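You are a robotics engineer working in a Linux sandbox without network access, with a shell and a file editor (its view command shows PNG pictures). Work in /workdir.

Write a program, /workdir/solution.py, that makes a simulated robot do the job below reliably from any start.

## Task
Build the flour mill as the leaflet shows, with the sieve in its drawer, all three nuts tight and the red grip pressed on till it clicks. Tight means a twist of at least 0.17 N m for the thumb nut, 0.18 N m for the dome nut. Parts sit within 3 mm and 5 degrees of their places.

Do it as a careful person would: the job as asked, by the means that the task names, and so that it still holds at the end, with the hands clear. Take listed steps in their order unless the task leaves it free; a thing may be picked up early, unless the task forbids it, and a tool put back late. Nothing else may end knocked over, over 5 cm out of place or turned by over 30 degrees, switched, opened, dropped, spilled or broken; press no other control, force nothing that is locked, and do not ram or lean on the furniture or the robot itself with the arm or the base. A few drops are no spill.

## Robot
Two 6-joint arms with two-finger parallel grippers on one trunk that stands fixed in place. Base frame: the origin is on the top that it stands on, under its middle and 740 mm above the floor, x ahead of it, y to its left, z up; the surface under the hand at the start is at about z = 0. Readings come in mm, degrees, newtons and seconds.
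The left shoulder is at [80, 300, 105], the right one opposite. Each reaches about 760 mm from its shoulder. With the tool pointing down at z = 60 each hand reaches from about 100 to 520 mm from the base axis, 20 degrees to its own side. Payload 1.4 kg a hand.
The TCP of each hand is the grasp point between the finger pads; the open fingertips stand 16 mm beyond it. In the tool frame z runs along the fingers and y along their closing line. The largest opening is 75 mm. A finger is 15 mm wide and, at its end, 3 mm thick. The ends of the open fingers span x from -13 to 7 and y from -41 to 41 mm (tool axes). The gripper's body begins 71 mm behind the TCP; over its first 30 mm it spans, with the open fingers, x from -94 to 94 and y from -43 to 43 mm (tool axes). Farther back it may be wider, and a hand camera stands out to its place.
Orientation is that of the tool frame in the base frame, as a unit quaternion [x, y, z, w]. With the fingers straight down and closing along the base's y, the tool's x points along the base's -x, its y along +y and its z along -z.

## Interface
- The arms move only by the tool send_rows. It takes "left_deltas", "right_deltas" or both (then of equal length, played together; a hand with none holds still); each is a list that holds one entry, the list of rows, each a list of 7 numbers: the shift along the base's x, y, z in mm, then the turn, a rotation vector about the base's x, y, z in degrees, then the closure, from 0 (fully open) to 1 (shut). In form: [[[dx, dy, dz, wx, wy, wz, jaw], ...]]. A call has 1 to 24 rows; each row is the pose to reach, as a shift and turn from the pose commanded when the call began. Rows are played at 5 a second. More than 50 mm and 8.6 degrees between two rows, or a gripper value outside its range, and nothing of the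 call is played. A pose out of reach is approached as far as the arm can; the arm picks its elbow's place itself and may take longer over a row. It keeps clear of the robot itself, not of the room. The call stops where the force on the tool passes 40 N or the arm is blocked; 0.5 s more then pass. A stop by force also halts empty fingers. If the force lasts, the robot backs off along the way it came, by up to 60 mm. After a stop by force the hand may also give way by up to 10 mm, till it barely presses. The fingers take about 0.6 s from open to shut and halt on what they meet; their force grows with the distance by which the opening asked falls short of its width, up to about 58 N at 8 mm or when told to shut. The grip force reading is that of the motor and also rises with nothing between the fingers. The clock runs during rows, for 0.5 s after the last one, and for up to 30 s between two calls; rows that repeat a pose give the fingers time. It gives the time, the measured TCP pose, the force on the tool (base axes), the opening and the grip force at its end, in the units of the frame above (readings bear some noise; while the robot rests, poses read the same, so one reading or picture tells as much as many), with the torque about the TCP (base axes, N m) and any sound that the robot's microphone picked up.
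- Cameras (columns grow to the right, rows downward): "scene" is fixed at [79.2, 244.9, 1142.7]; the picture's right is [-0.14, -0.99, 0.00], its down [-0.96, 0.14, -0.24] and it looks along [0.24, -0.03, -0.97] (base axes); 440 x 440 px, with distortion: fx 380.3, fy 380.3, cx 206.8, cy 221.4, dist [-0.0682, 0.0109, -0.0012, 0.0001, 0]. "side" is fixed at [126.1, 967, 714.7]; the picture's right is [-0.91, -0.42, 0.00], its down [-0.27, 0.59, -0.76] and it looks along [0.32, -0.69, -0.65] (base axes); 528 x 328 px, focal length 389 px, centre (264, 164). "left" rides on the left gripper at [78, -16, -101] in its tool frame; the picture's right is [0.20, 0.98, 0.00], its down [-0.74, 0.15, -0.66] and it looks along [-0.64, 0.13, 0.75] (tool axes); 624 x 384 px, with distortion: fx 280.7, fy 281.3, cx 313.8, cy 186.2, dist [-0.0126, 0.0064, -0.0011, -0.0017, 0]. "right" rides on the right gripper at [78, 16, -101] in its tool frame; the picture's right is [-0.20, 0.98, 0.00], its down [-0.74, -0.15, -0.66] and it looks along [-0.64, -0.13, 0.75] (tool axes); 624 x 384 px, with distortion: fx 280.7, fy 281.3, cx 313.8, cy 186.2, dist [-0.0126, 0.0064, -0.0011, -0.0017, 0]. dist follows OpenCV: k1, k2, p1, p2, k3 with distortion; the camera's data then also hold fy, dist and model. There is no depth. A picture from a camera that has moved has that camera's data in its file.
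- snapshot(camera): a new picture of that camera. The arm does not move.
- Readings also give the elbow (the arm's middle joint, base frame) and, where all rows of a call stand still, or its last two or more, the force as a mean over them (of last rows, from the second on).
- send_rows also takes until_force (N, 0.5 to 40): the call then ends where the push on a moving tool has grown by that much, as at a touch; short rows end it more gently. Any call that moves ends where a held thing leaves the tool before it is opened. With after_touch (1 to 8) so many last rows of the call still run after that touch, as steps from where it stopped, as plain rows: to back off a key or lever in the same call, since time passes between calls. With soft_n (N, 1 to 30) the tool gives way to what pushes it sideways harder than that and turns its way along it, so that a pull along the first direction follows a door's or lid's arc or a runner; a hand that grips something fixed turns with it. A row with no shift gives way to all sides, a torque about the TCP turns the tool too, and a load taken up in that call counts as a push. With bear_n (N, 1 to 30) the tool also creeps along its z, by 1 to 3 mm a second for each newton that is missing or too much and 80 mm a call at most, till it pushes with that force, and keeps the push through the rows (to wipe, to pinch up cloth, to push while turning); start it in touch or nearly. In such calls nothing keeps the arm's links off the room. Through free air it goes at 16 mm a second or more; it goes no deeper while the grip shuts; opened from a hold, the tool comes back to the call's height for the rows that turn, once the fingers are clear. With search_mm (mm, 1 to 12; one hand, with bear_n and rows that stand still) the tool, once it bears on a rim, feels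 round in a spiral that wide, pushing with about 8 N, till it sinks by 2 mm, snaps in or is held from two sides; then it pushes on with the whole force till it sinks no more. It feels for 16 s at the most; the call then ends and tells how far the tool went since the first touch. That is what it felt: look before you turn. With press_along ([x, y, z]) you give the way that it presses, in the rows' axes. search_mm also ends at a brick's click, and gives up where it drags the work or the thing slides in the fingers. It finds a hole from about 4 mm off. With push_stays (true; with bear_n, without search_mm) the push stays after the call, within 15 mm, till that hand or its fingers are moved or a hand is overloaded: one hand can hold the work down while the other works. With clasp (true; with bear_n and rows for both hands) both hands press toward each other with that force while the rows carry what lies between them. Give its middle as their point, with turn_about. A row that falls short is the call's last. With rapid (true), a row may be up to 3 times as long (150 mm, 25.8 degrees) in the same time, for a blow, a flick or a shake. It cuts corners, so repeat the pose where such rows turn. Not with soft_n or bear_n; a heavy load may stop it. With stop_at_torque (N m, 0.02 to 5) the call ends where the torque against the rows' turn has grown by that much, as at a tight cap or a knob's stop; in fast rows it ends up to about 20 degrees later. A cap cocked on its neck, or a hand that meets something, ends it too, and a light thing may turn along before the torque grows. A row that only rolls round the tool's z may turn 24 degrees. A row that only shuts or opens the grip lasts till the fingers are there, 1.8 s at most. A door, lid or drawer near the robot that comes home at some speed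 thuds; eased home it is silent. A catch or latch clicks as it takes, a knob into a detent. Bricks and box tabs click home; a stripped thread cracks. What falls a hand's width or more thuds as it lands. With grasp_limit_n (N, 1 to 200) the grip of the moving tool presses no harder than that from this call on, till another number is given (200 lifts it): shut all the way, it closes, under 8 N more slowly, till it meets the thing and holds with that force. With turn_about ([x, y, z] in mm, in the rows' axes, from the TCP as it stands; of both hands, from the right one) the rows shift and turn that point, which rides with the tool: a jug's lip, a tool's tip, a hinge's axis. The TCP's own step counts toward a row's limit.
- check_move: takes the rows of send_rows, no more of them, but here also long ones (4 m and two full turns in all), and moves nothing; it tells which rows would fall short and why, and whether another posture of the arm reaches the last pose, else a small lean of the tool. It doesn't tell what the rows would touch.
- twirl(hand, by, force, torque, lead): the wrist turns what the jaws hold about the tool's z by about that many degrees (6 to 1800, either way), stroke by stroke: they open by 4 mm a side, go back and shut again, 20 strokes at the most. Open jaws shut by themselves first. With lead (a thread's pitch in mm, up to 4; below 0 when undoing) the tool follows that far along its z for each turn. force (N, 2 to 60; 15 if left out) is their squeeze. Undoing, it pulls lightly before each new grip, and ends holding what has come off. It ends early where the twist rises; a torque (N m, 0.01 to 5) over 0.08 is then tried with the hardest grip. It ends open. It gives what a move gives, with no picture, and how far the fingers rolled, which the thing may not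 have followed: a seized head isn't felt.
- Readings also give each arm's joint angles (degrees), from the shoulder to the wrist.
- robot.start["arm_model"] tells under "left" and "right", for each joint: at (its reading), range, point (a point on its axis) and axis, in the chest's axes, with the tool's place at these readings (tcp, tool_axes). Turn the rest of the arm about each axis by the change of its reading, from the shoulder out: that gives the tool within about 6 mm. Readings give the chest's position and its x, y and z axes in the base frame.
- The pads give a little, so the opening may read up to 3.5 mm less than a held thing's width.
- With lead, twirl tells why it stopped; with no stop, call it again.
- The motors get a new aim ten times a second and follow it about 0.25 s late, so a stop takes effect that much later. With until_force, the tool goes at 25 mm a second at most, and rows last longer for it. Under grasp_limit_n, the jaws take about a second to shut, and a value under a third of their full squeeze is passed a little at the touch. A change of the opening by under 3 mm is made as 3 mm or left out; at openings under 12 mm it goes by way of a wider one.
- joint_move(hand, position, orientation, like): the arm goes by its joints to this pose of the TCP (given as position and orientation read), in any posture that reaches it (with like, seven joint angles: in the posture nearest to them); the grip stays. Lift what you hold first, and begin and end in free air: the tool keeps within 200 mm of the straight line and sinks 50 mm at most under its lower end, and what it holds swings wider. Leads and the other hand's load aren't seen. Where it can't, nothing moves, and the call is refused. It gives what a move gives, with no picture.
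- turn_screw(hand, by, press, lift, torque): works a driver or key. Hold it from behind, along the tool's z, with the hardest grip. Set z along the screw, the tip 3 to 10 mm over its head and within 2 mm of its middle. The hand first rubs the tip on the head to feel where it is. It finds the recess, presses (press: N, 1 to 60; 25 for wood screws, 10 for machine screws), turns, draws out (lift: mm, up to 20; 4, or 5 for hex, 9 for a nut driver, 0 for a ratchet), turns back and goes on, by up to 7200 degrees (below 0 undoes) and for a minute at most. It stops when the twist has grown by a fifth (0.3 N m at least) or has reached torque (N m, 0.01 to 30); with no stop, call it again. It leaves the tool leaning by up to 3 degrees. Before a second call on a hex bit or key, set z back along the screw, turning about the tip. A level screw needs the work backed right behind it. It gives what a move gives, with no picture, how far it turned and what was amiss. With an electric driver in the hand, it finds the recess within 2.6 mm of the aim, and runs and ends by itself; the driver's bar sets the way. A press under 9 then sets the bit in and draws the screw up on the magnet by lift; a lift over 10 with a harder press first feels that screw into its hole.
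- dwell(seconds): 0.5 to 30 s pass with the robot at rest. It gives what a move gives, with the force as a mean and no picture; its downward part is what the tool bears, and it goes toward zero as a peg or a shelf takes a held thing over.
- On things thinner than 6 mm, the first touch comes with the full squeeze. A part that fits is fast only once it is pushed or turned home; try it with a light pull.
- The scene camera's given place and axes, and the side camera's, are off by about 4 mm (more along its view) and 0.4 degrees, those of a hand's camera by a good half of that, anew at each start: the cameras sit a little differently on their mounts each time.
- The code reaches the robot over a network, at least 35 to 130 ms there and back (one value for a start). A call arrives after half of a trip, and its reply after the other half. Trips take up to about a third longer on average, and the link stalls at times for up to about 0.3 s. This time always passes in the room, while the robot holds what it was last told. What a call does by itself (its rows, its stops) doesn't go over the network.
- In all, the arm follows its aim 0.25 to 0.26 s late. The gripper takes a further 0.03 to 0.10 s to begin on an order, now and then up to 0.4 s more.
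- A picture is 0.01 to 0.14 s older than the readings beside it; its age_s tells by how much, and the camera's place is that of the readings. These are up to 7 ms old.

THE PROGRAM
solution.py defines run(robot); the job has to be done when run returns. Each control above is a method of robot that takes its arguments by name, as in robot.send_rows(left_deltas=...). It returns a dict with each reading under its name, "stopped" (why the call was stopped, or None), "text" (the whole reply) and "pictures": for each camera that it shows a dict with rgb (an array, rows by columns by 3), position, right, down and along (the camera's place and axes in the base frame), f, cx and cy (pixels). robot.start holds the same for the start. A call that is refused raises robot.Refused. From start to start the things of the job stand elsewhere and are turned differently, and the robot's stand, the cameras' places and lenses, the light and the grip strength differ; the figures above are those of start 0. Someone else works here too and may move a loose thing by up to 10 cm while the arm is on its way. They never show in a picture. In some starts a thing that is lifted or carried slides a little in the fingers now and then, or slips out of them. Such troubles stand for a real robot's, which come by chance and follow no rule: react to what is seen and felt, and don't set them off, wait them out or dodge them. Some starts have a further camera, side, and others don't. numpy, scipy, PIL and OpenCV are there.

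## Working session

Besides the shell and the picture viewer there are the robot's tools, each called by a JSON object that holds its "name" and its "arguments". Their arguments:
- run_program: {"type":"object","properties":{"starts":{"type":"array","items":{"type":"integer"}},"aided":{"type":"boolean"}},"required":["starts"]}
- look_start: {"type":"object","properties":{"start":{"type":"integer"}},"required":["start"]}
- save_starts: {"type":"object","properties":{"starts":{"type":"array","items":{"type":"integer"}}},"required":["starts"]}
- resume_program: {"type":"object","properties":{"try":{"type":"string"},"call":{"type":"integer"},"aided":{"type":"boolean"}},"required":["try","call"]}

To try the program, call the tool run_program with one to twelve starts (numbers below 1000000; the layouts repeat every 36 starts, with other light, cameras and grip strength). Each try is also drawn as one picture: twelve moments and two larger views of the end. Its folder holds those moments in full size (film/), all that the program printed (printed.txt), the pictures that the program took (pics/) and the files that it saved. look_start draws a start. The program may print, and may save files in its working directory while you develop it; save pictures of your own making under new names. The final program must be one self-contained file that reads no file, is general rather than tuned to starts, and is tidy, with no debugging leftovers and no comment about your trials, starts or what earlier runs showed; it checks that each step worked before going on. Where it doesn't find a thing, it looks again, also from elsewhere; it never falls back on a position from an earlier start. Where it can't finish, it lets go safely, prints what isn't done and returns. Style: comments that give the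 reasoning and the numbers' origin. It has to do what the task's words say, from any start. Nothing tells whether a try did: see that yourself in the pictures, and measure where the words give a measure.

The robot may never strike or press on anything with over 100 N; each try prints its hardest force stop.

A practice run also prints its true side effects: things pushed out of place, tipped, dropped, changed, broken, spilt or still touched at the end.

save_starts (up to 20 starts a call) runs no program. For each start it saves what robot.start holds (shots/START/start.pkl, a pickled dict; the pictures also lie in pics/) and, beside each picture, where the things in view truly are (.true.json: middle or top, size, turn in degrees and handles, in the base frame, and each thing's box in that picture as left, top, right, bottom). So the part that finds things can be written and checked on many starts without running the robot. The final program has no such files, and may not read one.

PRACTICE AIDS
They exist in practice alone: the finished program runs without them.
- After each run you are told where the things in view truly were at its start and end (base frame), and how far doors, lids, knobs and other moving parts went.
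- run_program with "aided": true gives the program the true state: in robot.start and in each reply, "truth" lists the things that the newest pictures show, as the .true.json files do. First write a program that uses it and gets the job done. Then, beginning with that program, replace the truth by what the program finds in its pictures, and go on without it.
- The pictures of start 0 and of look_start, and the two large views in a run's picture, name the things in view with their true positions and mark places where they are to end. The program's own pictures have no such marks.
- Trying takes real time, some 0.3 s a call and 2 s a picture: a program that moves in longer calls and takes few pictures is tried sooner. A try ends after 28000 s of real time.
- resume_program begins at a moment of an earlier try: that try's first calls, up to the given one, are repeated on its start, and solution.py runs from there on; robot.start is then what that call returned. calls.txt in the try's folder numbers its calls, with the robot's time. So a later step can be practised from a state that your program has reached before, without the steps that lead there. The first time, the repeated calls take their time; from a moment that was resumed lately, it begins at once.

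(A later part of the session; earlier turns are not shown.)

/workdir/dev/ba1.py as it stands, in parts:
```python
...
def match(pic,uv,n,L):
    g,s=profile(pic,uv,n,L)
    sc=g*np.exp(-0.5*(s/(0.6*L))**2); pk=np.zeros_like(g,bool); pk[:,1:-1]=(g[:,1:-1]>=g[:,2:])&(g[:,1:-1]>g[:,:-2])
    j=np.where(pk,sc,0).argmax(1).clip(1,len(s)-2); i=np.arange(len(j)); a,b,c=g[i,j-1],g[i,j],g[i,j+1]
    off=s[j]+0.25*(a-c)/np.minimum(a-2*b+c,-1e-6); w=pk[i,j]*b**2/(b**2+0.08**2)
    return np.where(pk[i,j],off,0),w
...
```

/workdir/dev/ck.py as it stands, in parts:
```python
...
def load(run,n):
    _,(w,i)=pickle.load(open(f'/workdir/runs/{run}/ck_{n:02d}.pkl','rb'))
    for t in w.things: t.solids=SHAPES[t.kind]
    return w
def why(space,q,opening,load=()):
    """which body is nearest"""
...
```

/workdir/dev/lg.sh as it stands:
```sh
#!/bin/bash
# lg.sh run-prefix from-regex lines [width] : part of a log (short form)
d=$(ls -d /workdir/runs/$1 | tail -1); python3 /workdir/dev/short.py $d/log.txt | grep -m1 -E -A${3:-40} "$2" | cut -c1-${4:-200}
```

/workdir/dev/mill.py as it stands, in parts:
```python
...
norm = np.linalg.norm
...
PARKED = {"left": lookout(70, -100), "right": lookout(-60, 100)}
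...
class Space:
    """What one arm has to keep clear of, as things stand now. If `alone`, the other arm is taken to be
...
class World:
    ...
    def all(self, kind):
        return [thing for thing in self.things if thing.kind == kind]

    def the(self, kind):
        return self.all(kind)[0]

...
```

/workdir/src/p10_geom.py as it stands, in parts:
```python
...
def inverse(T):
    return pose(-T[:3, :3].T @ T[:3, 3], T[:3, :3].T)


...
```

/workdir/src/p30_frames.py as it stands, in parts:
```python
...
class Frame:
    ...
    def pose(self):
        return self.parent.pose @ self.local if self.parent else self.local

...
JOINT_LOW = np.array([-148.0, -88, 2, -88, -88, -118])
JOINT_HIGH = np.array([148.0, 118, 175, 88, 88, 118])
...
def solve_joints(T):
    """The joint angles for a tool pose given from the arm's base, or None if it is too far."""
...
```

View /workdir/tmp/m.png

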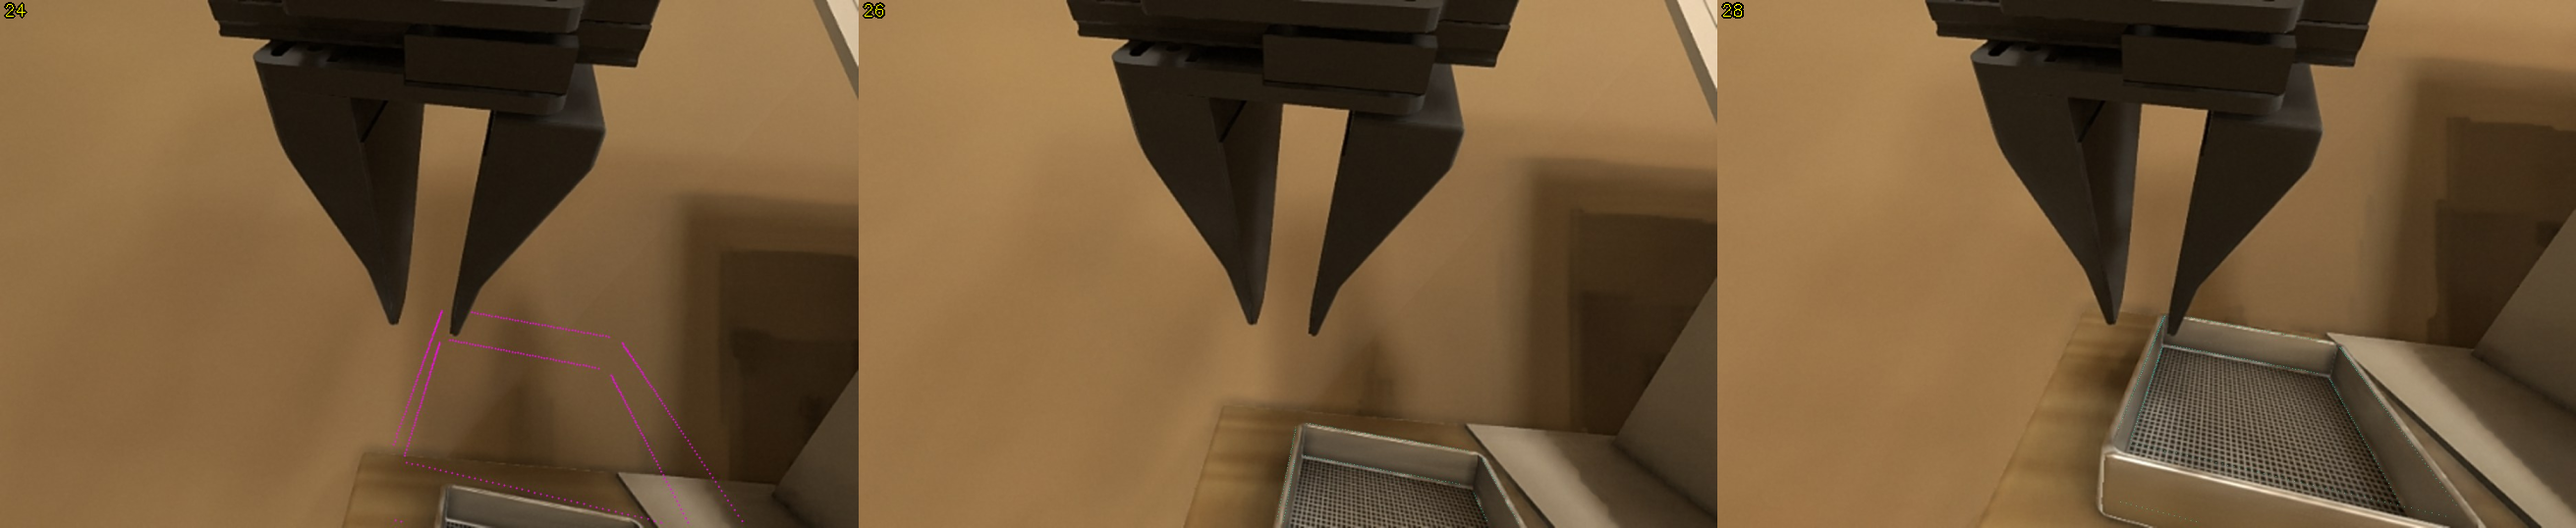

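```bash
cd /workdir; export PYTHONPATH=$PYTHONPATH:/workdir/tmp:/workdir/dev:/workdir/src OMP_NUM_THREADS=1; grep -E "^(23|25|27) t" runs/047_start1/log.txt | cut -c1-260; cat > tmp/a.py <<'E'
from ck import *
for s in (1,2,3,5,6,8):
  for k in (2,6):
    try: w=load(f'047_start{s}',k)
    except Exception as e: continue
    for a in w.arms.values():
        if k==6 or s==3: print(s,k,a.side,why(Space(a),PARKED[a.side],60)[:2],a.joints.errors.round(1))
w=load('047_start1',1); a=w.builder
for n in (24,26,28):
    d=pickle.load(open(f'/workdir/runs/047_start1/raw/{n:04d}_left.pkl','rb')); T=pose(d['position'],np.c_[d['right'],d['down'],d['along']])@inverse(a.mount); print(n,T[:3,3],solve_joints(inverse(a.origin)@T),d.get('age_s'))
print(w.the('sieve').place, [t.place for t in w.all('leaflet')],JOINT_LOW,JOINT_HIGH)
E
python tmp/a.py; grep -n "^class Joints" -A48 src/p30_frames.py; grep -n "^def joint_room" -A8 src/p10_geom.py
```

```text
23 t=76.5 r1.4 l 20 d [ 512.3 -208.1 -171.4  -25.1  -25.3   16.2] j0.76  got [ 507.1 -207.3 -190.6] [-24.3 -22.5  16.7] z 47.0 w 18.2 0.1 F [7.9 1.8 1.1] M [0.01, 0.06, -0.03]  
25 t=77.8 r0.4 l 2 d [ -0.5  -0.1 -10.2   0.   -0.    0. ] j0.76  got [12.4  2.  30.6] [ 1.  -6.6 -0.1] z 77.6 w 18.2 0.0 F [-6.8 -0.6 -0.3] M [0.06, -0.05, -0.02]  
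27 t=79.8 r0.6 l 4 d [  0.1  -2.  -23.9   0.3   0.7   1.1] j0.76 {'until_force': 14} got [ -6.8  -3.2 -38. ] [-0.9  3.8  0.8] z 39.6 w 18.2 0.1 F [5.2 1.7 0.3] M [-0.03, 0.06, -0.01]  
1 6 left [(-7.3, 'palm', 'room'), (19.0, 'links', 'room')] [ 0.2  0.3 -0.2 -5.7 -1.5  0.5  0.   0.   0.1  0.3  0.6  0. ]
1 6 right [(26.0, 'palm', 'bridge'), (26.0, 'palm', 'bush')] [-0.3 -0.1  1.1  1.6  0.6  2.1  0.   0.   0.1  0.4  0.7  0. ]
2 6 left [(16.0, 'palm', 'room'), (26.0, 'palm', 'bridge')] [ 0.2  0.1 -0.  -0.5 -1.5  0.   0.   0.   0.   0.1  1.1  0. ]
2 6 right [(26.0, 'palm', 'bridge'), (26.0, 'palm', 'bush')] [-0.1 -0.2  0.2 -1.   0.7  2.5  0.   0.1  0.   0.3  1.   0. ]
3 2 left [(10.5, 'palm', 'room'), (26.0, 'palm', 'bridge')] [ 0.9  0.5  1.   0.8 -1.9  0.4  0.   0.   0.   0.6  0.9  0. ]
3 2 right [(26.0, 'palm', 'bridge'), (26.0, 'palm', 'bush')] [ 1.  -0.5  1.   2.2 -2.7  1.4  0.   0.   0.1  0.4  0.7  0. ]
5 6 left [(16.8, 'palm', 'room'), (26.0, 'palm', 'bridge')] [ 0.5  0.8 -0.   3.6  0.7  0.   0.   0.   0.1  0.2  1.1  0. ]
5 6 right [(26.0, 'palm', 'bridge'), (26.0, 'palm', 'bush')] [ 0.8  1.1 -0.2 -0.5 -0.1  0.4  0.   0.1  0.   0.4  0.7  0. ]
6 6 left [(20.4, 'palm', 'room'), (26.0, 'palm', 'bridge')] [ 0.9 -0.2  0.3  2.5 -2.4 -2.3  0.   0.1  0.   0.4  1.3  0. ]
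6 6 right [(26.0, 'palm', 'bridge'), (26.0, 'palm', 'bush')] [ 0.8 -0.1 -0.9 -1.8 -0.1 -0.7  0.   0.   0.   0.4  0.7  0. ]
8 6 left [(21.8, 'palm', 'room'), (26.0, 'palm', 'bridge')] [ 0.  -0.  -0.1  3.4  0.3 -0.5  0.   0.   0.   0.3  0.8  0. ]
8 6 right [(26.0, 'palm', 'bridge'), (26.0, 'palm', 'bush')] [ 0.9  0.   1.4  2.9 -1.3  2.   0.   0.1  0.1  0.5  0.7  0. ]
24 [622.2 375.1  44.3] [  9.1  65.2  23.8  65.9  -9.1 -16. ] 0.103
26 [635.8 376.9  78.7] [  9.   57.8  32.4  57.6  -9.1 -16. ] 0.091
28 [628.3 373.6  39.4] [  8.8  58.5  38.9  54.1  -8.9 -15. ] 0.093
[622.5 327.2  -0. ] [array([531.8,  47.2,   0. ]), array([ 526.7, -635.4,    0. ])] [-148.  -88.    2.  -88.  -88. -118.] [148. 118. 175.  88.  88. 118.]
153:class Joints(Frame):
154-    """The tool as the joints carry it: each joint truly stands off its reading by an offset and a sag."""
155-
156-    def __init__(self, belief, base):
157-        # Offsets of some 1.5 degrees, and sags in degrees per N m, as pictures of the kit from many
158-        # postures give them.
159-        self.errors = np.r_[np.zeros(6), 0, 0.05, 0.05, 0.4, 0.7, 0]
160-        self.read, self.torques = np.zeros(6), np.zeros(6)
161-        super().__init__(belief, base, np.eye(4), [1.8] * 6 + [0, 0.04, 0.05, 0.3, 0.4, 0])
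162-
163-    def truly(self, read):
164-        return read + self.errors[:6] + self.errors[6:] * gravity_torques(read)
165-
166-    def set(self, read):
167-        self.read, self.torques = read, gravity_torques(read)
168-        self.local, self.points, self.axes = linkage(self.truly(read))
169-
170-    def own_motion(self):
171-        turns = adjoint(self.parent.pose) @ np.c_[np.cross(self.points, self.axes) * math.radians(1), self.axes].T
172-        return np.c_[turns, turns * self.torques]
173-
174-    def correct(self, step):
175-        if step.any():
176-            self.errors = self.errors + step
177-            self.set(self.read)
```

```bash
cd /workdir; export PYTHONPATH=$PYTHONPATH:/workdir/tmp:/workdir/dev:/workdir/src OMP_NUM_THREADS=1; cat > tmp/a.py <<'E'
from ck import *
import glob,re
rows=[]
for d in sorted(glob.glob('/workdir/runs/047_*')+glob.glob('/workdir/runs/044_*')):
    w=load(d.split('/')[-1],1); L={}
    for l in open(d+'/log.txt'):
        m=re.match(r'(\d+) t=\S+ r\S+ (\w) (\d+) d \[(.*?)\] j\S+ .*?got \[(.*?)\] \[(.*?)\] z (\S+) .*F \[(.*?)\]',l)
        if m: L[int(m[1])]=(m[2],int(m[3]),np.array(m[4].split(),float),np.array(m[5].split(),float),np.array(m[8].split(),float))
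    for f in sorted(glob.glob(d+'/raw/*.pkl')):
        n,side=f.split('/')[-1][:-4].split('_'); n=int(n)
        if side=='scene' or n-1 not in L or L[n-1][0]!=side[0]: continue
        a=w.arms[side]; p=pickle.load(open(f,'rb')); T=pose(p['position'],np.c_[p['right'],p['down'],p['along']])@inverse(a.mount); q=solve_joints(inverse(a.origin)@T)
        _,k,dd,got,F=L[n-1]
        if q is not None and k>8 and norm(dd[:3])>60: rows.append((q[2],norm(dd[:3]-got),(got-dd[:3])[2],norm(F),d[-11:],n,round(norm((T-a.origin)[:2,3])),round(T[2,3])))
rows.sort()
for r in rows[:22]: print([round(float(x),1) if not isinstance(x,str) else x for x in r])
R=np.array([r[:4] for r in rows])
for lo,hi in ((0,40),(40,50),(50,60),(60,80),(80,180)):
    m=(R[:,0]>=lo)&(R[:,0]<hi); print(lo,hi,m.sum(),np.percentile(R[m,1],[50,90,100]) if m.any() else '')
E
python tmp/a.py; grep -n "def joint_room" -B1 -A6 src/*.py | cut -c1-150; grep -n "obstacles" -A4 src/p60_world.py | cut -c1-170
```

```text
[20.6, 2.8, 2.3, 3.1, '/047_start2', 588.0, 619.0, 86.0]
[23.0, 8.1, -7.4, 2.1, '/047_start8', 113.0, 551.0, 138.0]
[23.8, 19.9, -19.2, 8.2, '/047_start1', 24.0, 567.0, 44.0]
[25.4, 8.7, 8.3, 3.2, '/047_start6', 170.0, 573.0, 166.0]
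[25.5, 2.5, -2.0, 1.2, '/047_start3', 205.0, 524.0, 139.0]
[25.7, 11.1, -10.7, 2.4, '044_start42', 152.0, 570.0, 150.0]
[26.6, 2.3, -2.1, 7.0, '/047_start8', 424.0, 613.0, 78.0]
[26.7, 3.8, 3.8, 3.0, '/047_start2', 129.0, 587.0, 140.0]
[31.1, 4.8, 4.5, 6.3, '/047_start1', 135.0, 533.0, 140.0]
[31.5, 6.3, 6.3, 1.8, '/044_start7', 214.0, 560.0, 156.0]
[35.3, 2.1, 2.0, 8.9, '/044_start4', 319.0, 539.0, 111.0]
[36.8, 1.9, 0.1, 1.6, '/044_start0', 724.0, 655.0, 241.0]
[37.2, 8.3, 7.5, 4.5, '/047_start8', 239.0, 487.0, 285.0]
[39.9, 3.3, 2.7, 3.1, '/047_start6', 735.0, 597.0, 98.0]
[40.0, 1.1, 1.1, 1.3, '/044_start4', 345.0, 561.0, 113.0]
[40.6, 8.6, 8.5, 0.8, '/047_start8', 286.0, 453.0, 274.0]
[41.1, 4.9, 1.6, 3.9, '/047_start6', 373.0, 535.0, 151.0]
[41.8, 6.8, 6.5, 3.7, '/047_start1', 75.0, 448.0, 140.0]
[42.4, 2.5, -1.4, 4.1, '/047_start8', 187.0, 564.0, 105.0]
[43.6, 5.1, 4.9, 0.4, '/044_start4', 206.0, 513.0, 146.0]
[43.8, 4.7, 4.2, 2.3, '/047_start6', 86.0, 450.0, 159.0]
[44.0, 1.7, 0.5, 1.0, '/047_start2', 311.0, 462.0, 258.0]
0 40 14 [ 4.3 10.4 19.9]
40 50 15 [4.7 7.6 8.6]
50 60 9 [4.1 5.9 6.5]
60 80 42 [ 3.5  6.5 15.3]
80 180 239 [ 2.4  5.2 16.9]
src/p30_frames.py-137-
src/p30_frames.py:138:def joint_room(q):
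src/p30_frames.py-139-    return -99.0 if q is None else min((q - JOINT_LOW).min(), (JOINT_HIGH - q).min())
src/p30_frames.py-140-
src/p30_frames.py-141-
src/p30_frames.py-142-def gravity_torques(q):
src/p30_frames.py-143-    """N m on each joint from rough link masses; the joints sag in proportion."""
src/p30_frames.py-144-    T, points, axes = linkage(q)
39:        self.obstacles = [(Body([solid], 14.0), np.eye(4)) for solid in STAND[:2] + STAND[4:] + ROOM]
40-        self.arms = {side: Arm(self, side) for side in ARM_BASE}
41-        self.builder, self.helper = self.arms["left"], self.arms["right"]
42-        self.overhead = Frame(self.belief, None, Picture(robot.start["pictures"]["scene"]).reported,
43-                              [4, 4, 8, 0.5, 0.5, 0.5])
```

```bash
cd /workdir; dev/lg.sh 047_start3 '=== 1 the' 140 130 2>/dev/null | grep -E "\*|---|WIDE|BAD" | head -30;  dev/lg.sh 047_start5 '=== 14' 140 130 2>/dev/null | grep -E "\*|---|WIDE|BAD" | head -24; dev/lg.sh 047_start5 '=== 7' 75 150 2>/dev/null | tail -58 | head -44
```

```text
 * way sieve 7.1 left 15 [(6.6)]
32 L sieve WIDE n431 e.74 f.51 s5 d1.3
 * TROUBLE the sieve has shifted too far in the fingers
 * spot sieve left [390 240] 180 42.2
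 * way sieve 7.2 left 15 [(6.8)]
 * TROUBLE the sieve has shifted too far in the fingers
 * spot sieve left [390 240] 180 42.2
 * way sieve 7.2 left 15 [(6.8)]
 * TROUBLE the sieve has shifted too far in the fingers
 * spot sieve left [390 240] 180 42.2
 * way sieve 7.3 left 15 [(6.8)]
 * aligned [0.2 0 2.3 -0.6 -0.4 0.1]
 * sank to [0.2 -0.4 -6.2 -0.6 -0.3 0.4]
 * end [-0.8 -0.3 2 -0 -0.3 0.7]
 * seated True [0 0.2 0.1 -0.1 0.6 0]
--- done the sieve t=207 cpu 50 | case at [390.0, 73.0, 85.0] y-93.0 t0; sieve at [205.0, 224.0, 34.0] y98.0 t0
 * site 9.5 [387.1 79.1] -93 to [387.1 111.1] -75 ['dome nut']
 * spot dome nut left [389.9 260] -15 1.6
 * site 5.9 [386.9 79.2] -93 to [386.9 111.2] -75 []
 * way bush 4.9 left 25 [(4.5)]
 * TROUBLE the bush has shifted too far in the fingers
 * spot bush left [290 540] 45 40.1
 * way bush 4.4 left 30 [(4.4)]
 * TROUBLE the bush has shifted too far in the fingers
 * spot bush left [290 540] 45 40.1
 * way bush 4.4 left 30 [(4.4)]
 * TROUBLE the bush has shifted too far in the fingers
 * spot bush left [290 540] 45 40.1
 * way bush 4.4 left 30 [(4.3)]
 * TROUBLE the bush has shifted too far in the fingers
 * spot bush left [290 540] 45 40.1
 * way bush 4.5 left 30 [(4.5)]
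312 l2 d 1.1,-0.9,-2.4 got 1.5,-0.6,-2.2 z253 w16.7c F0,1,2  
 * aligned [0.3 0.1 2.9 0 0 0.3]
313 l10 d 0,0,-14 got -0.7,0,-14 z240 w16.7c F1,0,1  
 * sank to [-0.4 0.4 -10.9 0.1 0.1 0.3]
314 l4 d 0.1,-0.1,-20 got 0.4,-0.1,-20 z219 w16.7c F0,0,1  
315 l4 d -0.4,0,-20 got -0.9,-0.3,-19 z200 w16.7c F1,0,2  
316 l4 d 0.3,0.3,-20 got 0.7,0.1,-20 z180 w16.7c F2,-1,2  
317 l4 d -0.5,0.2,-19 got -0.6,1,-18 z162 w16.7c F2,0,0  
318 l2 d 0,0,-1.9 got -0.1,0,-1.8 z161 w16.7c F0,-1,1  
319 L case n382 e.77 f.87 s2 d1.4 | rack n111 e.57 f.48 s1 d0.5 | pillar WIDE n120 e.65 f.43 s3 d0.6
 * end [0.8 0.4 -0.4 0.9 -0.2 -0.2]
320 l2 d -0.6,0.4,-0.3 got 0.3,-0.2,-0.7 z160 w16.7c F0,0,-1  
321 l1 d 0,0,0 got -0.3,1.3,-0.1 z160 w24.7 F0,0,0  
322 l2 d -0.1,1,9.6 got -0.3,0.2,7.4 z167 w24.7 F0,0,1  
323 L case n327 e.77 f.85 s0 d0.2 | hopper n242 e.69 f.54 s1 d0.9 | pillar WIDE n162 e.64 f.71 s5 d2.3
324 l7 d 0.2,0.1,87 got 2,-0.1,87 z254 w24.7 F0,0,-2  
 * seated True [-0.2 0.4 1.6 0.7 -4.3 0]
 * TROUBLE the pillar is not down
 in fit_part let_go | truth:
325 l2 d 1.5,0,-2.7 got 0.7,0.1,-0.1 z254 w24.7 F0,0,0  
326 l1 d 0,0,0 got -0.1,0.2,-0.4 z254 w36.7 F0,0,1  
327 l4 d 0.8,0.3,44 got 0.2,-0.4,43 z297 w36.7 F-2,2,-5  
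328 l1 d 0,0,0 got 0.5,0.2,0.6 z297 w32.8 F0,0,0  
329 l6 d -4.4,-4.9,-84 r14/15 got -5,-5.3,-83 z215 w32.8 F1,1,2  
330 L case n201 e.76 f.77 s1 d0.8 | pillar WIDE n98 e.64 f.59 s1 d3.4
331 l5 d 1.9,-0.3,-38 r2/1 got 2.3,0.7,-38 z177 w32.8 F1,0,0 until_force:14 
332 L case n293 e.78 f.85 s5 d1.9 | pillar n152 e.65 f.66 s3 d0.5
333 l3 d -0.9,0.5,-19 got -1.2,0.3,-19 z158 w32.8 F0,0,1 until_force:14 
334 L case n382 e.77 f.88 s1 d0.8 | pillar WIDE n167 e.66 f.65 s1 d1.4
335 l2 d -1.9,-2.4,-3.3 r2/2 got -1.6,-2.4,-3.2 z155 w32.8 F1,0,1  
336 l1 d 0,0,0 got 0.2,0.7,0.1 z155 w16.9c F0,0,0  
337 L pillar n147 e.63 f.49 s2 d1.2
338 l6 d 0,0,15 got 0.1,-0.5,11 z166 w16.9c F0,0,-2  
339 L case n330 e.78 f.86 s1 d0.4 | pillar n148 e.64 f.43 s1 d0.9 | hopper n251 e.70 f.69 s2 d1.2
 * end [-0.8 0.3 -2.5 1.2 -5.6 -0.3]
340 l2 d 0.5,0.3,-2.9 got 0.2,0.3,-0.1 z166 w16.9c F0,-1,0  
341 l1 d 0,0,0 got -0.1,0,-0.2 z166 w24.8 F1,0,1  
342 l2 d 0.2,0.3,9.7 got -0.5,0.4,8 z174 w24.8 F-1,-1,0  
343 L case n309 e.78 f.86 s1 d0.8 | hopper n253 e.69 f.54 s0 d0.7 | pillar WIDE n152 e.67 f.62 s5 d3.0
344 l7 d 0.1,0.5,80 got 2,0.6,80 z255 w24.8 F0,0,-2  
 * seated True [-0.2 0.1 2.2 0.8 -4.6 0]
 * TROUBLE the pillar is not down
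 in fit_part let_go | truth:
345 l2 d 1.3,0.5,-1.8 got 0.5,0.7,0 z255 w24.8 F0,-1,0  
```

```bash
cd /workdir; export PYTHONPATH=$PYTHONPATH:/workdir/tmp:/workdir/dev:/workdir/src OMP_NUM_THREADS=1; sed -n 1,166p src/p60_world.py; sed -n 44,117p src/p20_models.py;  python dev/fv.py 047_start5 323:pillar 334:pillar 319:pillar
```

```text
# ----------------------------------------------------------------------------
# The world as the program knows it, and how pictures improve that.
# ----------------------------------------------------------------------------

KIT = ["leaflet", "leaflet", "case", "drawer", "sieve", "rack", "shaft", "pillar", "pillar", "cone", "ring",
       "hopper", "bridge", "thumb nut", "thumb nut", "bush", "spacer", "crank", "dome nut", "grip"]
TALL = ("shaft", "pillar")
# How far parts that have been put in may be off their seats, in mm and degrees: the drawer may stand
# out, the bridge may jam askew, and the crank turns freely.
PLAY = {"sieve": (1.5, 1.5, 2, 2, 2, 1), "drawer": (0.5, 5, 0.3, 0.3, 0.3, 0.5), "bridge": (0.5, 0.5, 5, 3, 4, 0.5),
        "crank": (0.8, 0.8, 3, 3, 3, 7)}

# The robot's own fixed parts, as the scene camera shows them: the mast, and the arms' feet and plates.
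STAND = [tube(56, 0, 0, 70, "robot"), tube(36, 0, 70, 700, "robot"),
         *(tube(42, 0, 0, 105, "robot", (60, y)) for y in (-300, 300)),
         *(box(24, 98, y - 103, y + 103, 0, 8, "robot") for y in (-300, 300))]
# The hands keep out of the space behind the left arm, where a counter stands, and off the back wall.
ROOM = [box(-300, -20, 380, 900, 0, 400, "room"), box(695, 750, -800, 800, 0, 600, "room")]


def pose_spread(shifts, turns, about):
    """Nudges of one sigma each, as columns, with the turns taken about a point."""
    return adjoint(pose(about)) @ np.diag([*shifts, *turns])


def lying(kind, shift, turn):
    """The spread of a thing that lies flat on the table."""
    return np.array([shift, shift, 0.05, 0.05, 0.05, 0 if kind in ROUND else turn])


class World:
    def __init__(self, robot):
        self.robot, self.belief = robot, Belief()
        self.random = np.random.default_rng(0)
        self.things = [Thing(self.belief, kind) for kind in KIT]
        racked = [self.the("shaft"), *self.all("pillar")]
        for thing, (_, y) in zip(racked, RACKED):
            thing.put(self.the("rack"), pose((0, y, RACK_FLOOR)), [0.8, 0.8, 0.5, 1, 1, 0])
        self.obstacles = [(Body([solid], 14.0), np.eye(4)) for solid in STAND[:2] + STAND[4:] + ROOM]
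        self.arms = {side: Arm(self, side) for side in ARM_BASE}
        self.builder, self.helper = self.arms["left"], self.arms["right"]
        self.overhead = Frame(self.belief, None, Picture(robot.start["pictures"]["scene"]).reported,
                              [4, 4, 8, 0.5, 0.5, 0.5])
        self.tones, self.seen, self.heard = {}, {}, ""
        self.clutter, self.field = [], None  # strange things, and the part of the table that the kit lay on

    def all(self, kind):
        return [thing for thing in self.things if thing.kind == kind]

    def the(self, kind):
        return self.all(kind)[0]

    def loose(self):
        """The parts that lie on the table."""
        return [t for t in self.things if t.known and not t.parent and t.kind not in ("case", "rack", "leaflet")]

    def other(self, arm):
        return next(a for a in self.arms.values() if a is not arm)

    def holder(self, thing):
        return next((arm for arm in self.arms.values() if arm.held is thing), None)

    def call(self, name, **arguments):
        try:
            reply = getattr(self.robot, name)(**arguments)
        except self.robot.Refused as refusal:
            raise Trouble(f"{name} was refused: {refusal}") from None
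        self.heard += str(reply.get("heard") or "")
        for side, arm in self.arms.items():
            if side + "_position" in reply:
                arm.note(read_pose(reply, side))
                arm.width = float(reply[side + "_gripper_width"])
                arm.force = np.array(reply.get(side + "_mean force", reply[side + "_wrist_force"]), float)
                arm.torque = np.array(reply[side + "_ft_torque"], float)
        return reply

    def hiders(self, but=None):
        """All that may stand between a camera and a thing."""
        bodies = [(t.solids, t.pose) for t in self.things if t.known and t is not but]
        return bodies + [(hand_solids(round(arm.width, 1)), arm.pose) for arm in self.arms.values()]

    def balance(self, picture, camera, eye):
        """Cameras differ in brightness and colour cast, so colours are judged against the table's."""
        pixels = np.stack(np.meshgrid(*(np.arange(4, n, 12) for n in picture.size)), -1).reshape(-1, 2)
        rays = picture.rays(pixels) @ eye[:3, :3].T
        x, y, _ = (eye[:3, 3] - rays * (eye[2, 3] / np.minimum(rays[:, 2:], -1e-6))).T
        bare = (x > 0) & (x < 500) & (np.abs(y) < 500)
        bare[bare] = cast(self.hiders(), eye[:3, 3], rays[bare])[1] < 0
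        if bare.sum() > 60 or camera not in self.tones and bare.any():
            self.tones[camera] = np.median(picture.tone[pixels[bare, 1], pixels[bare, 0]], axis=0)
        picture.table = self.tones.get(camera, np.median(picture.tone, axis=(0, 1)))

    def snapshot(self, arm=None):
        """A picture from an arm's camera, or else from the scene camera."""
        camera = arm.side if arm else "scene"
        picture = Picture(self.call("snapshot", camera=camera)["pictures"][camera])
        if arm:
            arm.note(picture.reported @ inverse(arm.mount))  # given to more digits than the reading
        self.balance(picture, camera, (arm.eye if arm else self.overhead).pose)
        return picture

    def set_mount(self, arm, picture):
        """The fingers are at a known place in the tool's frame: they show how the camera sits."""
        link = self.belief.link(arm.tool, arm.eye)
        found = fit(picture, arm.eye.pose, hand_solids(round(arm.width, 1)), arm.pose, [],
                    link @ self.belief.cov @ link.T, self.random)
        if found and found.edge > 0.4:
            self.belief.learn(link, found.weight, found.pull)

    def doubts(self, thing):
        """What may have happened to a thing unseen, as (nudge, covariance): a slide between the fingers,
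        a push on the table, or a part not being quite down."""
        if self.holder(thing):
            slide = adjoint(inverse(thing.local)) @ pose_spread((3, 0.3, 3), (0.5, 5, 0.5), (0, 0, FINGER_TIP - 4))
            along = np.diag(np.square([0, 0, 10 if thing.kind in TALL else 2, 0, 0, 0]))
            return [(np.zeros(6), slide @ slide.T + along)]
        spread = PLAY.get(thing.kind, (0.5, 0.5, 4, 2, 2, 0)) if thing.parent else lying(thing.kind, 6, 5)
        nudges = [np.zeros(6)]
        if thing.kind == "sieve" and thing.parent:  # it may hang on the drawer's rim by any of its sides
            nudges += [np.r_[0, 0, 11, 13.5 * heading(angle)] for angle in (0, 90, 180, 270)]
        return [(nudge, np.diag(np.square(spread))) for nudge in nudges]

    def measure(self, picture, eye, thing, wary=False):
        """Fit one thing to a picture and learn from it. True if it was seen, False if it is not
        where it should be, None if too little of it is in view. When wary, wider searches are made too."""
        link, hiders = self.belief.link(thing, eye), self.hiders(thing)
        cov = link @ self.belief.cov @ link.T

        def attempt(nudge, doubt):
            return fit(picture, eye.pose, thing.solids, nudged(thing.pose, nudge), hiders, cov + doubt, self.random)

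        found, mishap = attempt(np.zeros(6), 0), None
        if found is None or found.count < 20:
            return None
        for doubt in self.doubts(thing) if wary or thing.kind == "crank" else ():
            wide = attempt(*doubt)
            if wide and wide.good and wide.count > 0.5 * found.count and wide.score > found.score + 0.06:
                found, mishap = wide, doubt
        if mishap:
            thing.correct(mishap[0])
            self.belief.cov[thing.rows, thing.rows] += mishap[1]
        self.log_fit(picture, eye, thing, found, bool(mishap))
        if found.good:
            self.belief.learn(self.belief.link(thing, eye), found.weight, found.pull)
        return found.good if found.good or found.count >= 40 or thing.kind in ROUND else None

    def log_fit(self, *details):
        pass

    def look(self, arm, *wanted, extra=2):
        """Take a picture with a hand's camera and measure the wanted things, after the `extra` others
        that show largest, which steady the estimate. Tells whether all the wanted ones were seen."""
        picture = self.snapshot(arm)
        eye = inverse(arm.eye.pose)
        sizes = {}
        for thing in self.things:
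            body = body_of(thing.kind)
            middle = carry(eye @ thing.pose, body.middle)
            near = 0 < middle[2] < 420 and picture.inside(picture.project(middle))
            if thing in wanted or near and thing.known and thing.kind != "leaflet":
                sizes[thing] = body.reach / norm(middle) * (1.0 if thing.solids[0].colour in TONES else 0.2)
        order = sorted(sizes, key=sizes.get, reverse=True)
        spare = [thing for thing in order if thing not in wanted][extra:]
        self.seen = {thing: self.measure(picture, arm.eye, thing, thing in wanted[:1] or thing in wanted and thing.parent)
                     for thing in order if thing not in spare}
        return all(self.seen[thing] for thing in wanted)
    "drawer": [
        box(-60, 60, -72, -62, 0, 47.7, "brown"), box(-50, -44.7, -62, 50, 0, 46, "wood", False),
        box(44.7, 50, -62, 50, 0, 46, "wood", False), box(-50, 50, 45, 50, 0, 46, "wood", False),
        box(-50, 50, -62, 50, 0, 4, "wood", False), box(-8, 8, -90, -83, 16, 32, "brass", False),
        Wire([(-50, -62, 46), (-50, 50, 46), (50, 50, 46), (50, -62, 46), (-50, -62, 0), (-50, 50, 0),
              (50, 50, 0), (50, -62, 0), (-44.7, -62, 46), (-44.7, 45, 46), (44.7, 45, 46), (44.7, -62, 46)],
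             [(0, 1), (1, 2), (2, 3), (4, 5), (5, 6), (6, 7), (1, 5), (2, 6), (8, 9), (9, 10), (10, 11)])],
    "sieve": [
        *tray(43.5, 52.5, 2, 0, 18.5, "steel"), box(-42, 42, -51, 51, 0, 2, "mesh", False),
        rectangle(-42.6, 42.6, -51.8, 51.8, 18.7, 4), rectangle(-43.5, 43.5, -52.5, 52.5, 0, 4),
        rectangle(-41.3, 41.3, -50.3, 50.3, 2.2, 4)],
    "rack": [box(-26, 26, -82, 82, 0, 21, "wood")],
    "shaft": [Round([(0, 0), (5, 0), (5, COLLAR), (9, COLLAR), (9, 22), (5.9, 22), (5.9, 103), (4, 103),
                     (4, 134), (3, SHAFT_LENGTH), (0, SHAFT_LENGTH)], "steel", rims=[4, 6, 9])],
    "cone": [Round([(6, 0), (17.9, 0), (17.9, 10.5), (10.9, 26), (6, 26), (6, 0)], "cream", rims=[1, 3, 4])],
    "ring": [Round([(20.3, 0), (29.8, 0), (29.8, 28), (23.9, 28), (20.3, 0)], "grey", rims=[0, 1, 2, 3])],
    "hopper": [Round([(30.3, 0), (33, 0), (33, 11.5), (43.8, 34), (43.8, 46), (40.5, 46), (40.5, 35), (23, 9),
                      (23, 6), (30.3, 6), (30.3, 0)], "green", rims=[1, 4, 5])],
    "pillar": [tube(8.7, 3.2, 0, 72, "black")],
    "bridge": [box(-68, 68, -15, 15, 0, 10, "green"), circle(8.5, 10.01), circle(3.4, 10.01, ROD_X),
               circle(3.4, 10.01, -ROD_X)],
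    "thumb nut": [tube(12.1, 3.2, 0, 12, "brass")],
    "bush": [Round([(5.9, 0), (8.3, 0), (8.3, 9), (14, 9), (14, 18), (5.9, 18), (5.9, 0)], "white",
                   rims=[1, 3, 4, 5])],
    "spacer": [tube(12.9, 4.1, 0, 9, "copper")],
    "crank": [tube(12, 4.0, 0, 10, "black"), box(10, 96, -7, 7, 0, 8, "black"),
              pin(4, 8, CRANK_PIN_TOP, CRANK_PIN_X)],
    "dome nut": [Round([(0, 0), (12.9, 0), (12.9, 14.3), (12.5, 16.8), (9.5, 20.3), (5, 22.5), (0, 23)], "mirror",
                       rims=[1, 3])],
    "grip": [Round([(0, 0), (11.3, 0), (10.6, 9), (15.8, 24.5), (15.8, 30), (10, 37), (0, 37)], "red",
                   rims=[1, 5])],
}
SHAPES["full rack"] = SHAPES["rack"] + [Round(s.profile + (0, RACK_FLOOR), s.colour, (0, y), s.rims)
                                        for kind, y in RACKED for s in SHAPES[kind]]
ROUND = {kind for kind, solids in SHAPES.items() if len(solids) == 1 and isinstance(solids[0], Round)}

FINGER_TIP, FINGER_FRONT = 15.0, 6.3  # z of the tip and x of the edge that faces the camera (tool frame)
FULL_OPENING = 75.0


def finger_corners(side, opening):
    """A finger is a thin blade near its tip and a wedge from there up to its rail."""
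    blade = [(6.3, 0, 15), (-7, 0, 14), (6.3, 2.8, 15), (-7, 2.8, 14), (6.3, 0, -12), (-28, 0, -12),
             (6.3, 7.5, -12), (-28, 7.5, -12)]
    wedge = blade[4:] + [(6.3, 0, -62), (6.3, 25, -52), (6.3, 25, -62), (-60, 0, -50), (-94, 0, -62),
                         (-94, 14, -62)]
    return [(np.array(c) + (0, opening / 2, 0)) * (1, side, 1) for c in (blade, wedge)]


@functools.lru_cache(maxsize=None)
def hand_solids(opening):
    """The hand as its own camera sees it. The fingers' sharp edges tell how that camera is mounted."""
    outline = np.array([(6.2, -0.3, 14.7), (6.3, 1.9, -30), (-6.8, -0.15, 13.2), (-43.5, 1.3, -30),
                        (6.2, 2.75, 14.7), (6.3, 7.45, -11.9), (6.3, 20.85, -44)]) + (0, opening / 2, 0)
    solids = [box(-94, 10, -45, 45, -100, -62, "hand", False)]
    for side in (-1, 1):
        solids += [Hull(c, "hand", False) for c in finger_corners(side, opening)]
        solids.append(Wire(outline * (1, side, 1), [(0, 1), (2, 3), (0, 2), (0, 4), (4, 5), (5, 6)]))
    return solids


def skin(solids, gap):
    """Points on the solids' edges and rims, about `gap` apart, for clearance checks."""
    points = []
    for solid in solids:
        if isinstance(solid, Hull):
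            points += [solid.corners, solid.edges(None, gap)[0]]
        elif isinstance(solid, Round):
            for (r0, z0), (r1, z1) in zip(solid.profile, solid.profile[1:]):
                for t in np.arange(0, 1, gap / max(gap, abs(z1 - z0))):
                    r = r0 + t * (r1 - r0)
                    a = np.linspace(0, 2 * math.pi, int(2 * math.pi * r / gap) + 4, endpoint=False)
                    points.append(solid.at + np.c_[r * np.cos(a), r * np.sin(a), 0 * a + z0 + t * (z1 - z0)])
    return np.vstack(points)
323:pillar e0.64 0.6681632101535797 161 [-0.9  0.3  1.9  0.6 -4.  -0. ] sig [0.8 0.7 4.2 2.1 2.1 0.1] True
334:pillar e0.66 0.6376408338546753 167 [-1.2 -0.5  0.8  0.7 -1.5 -0. ] sig [0.9 0.6 4.1 2.  2.  0.1] True
319:pillar e0.59 0.4052167534828186 121 [ 0.3  0.3 -0.   0.9 -0.2 -0. ] sig [ 6.3  0.7 10.4  0.6  5.   2.5] True
```

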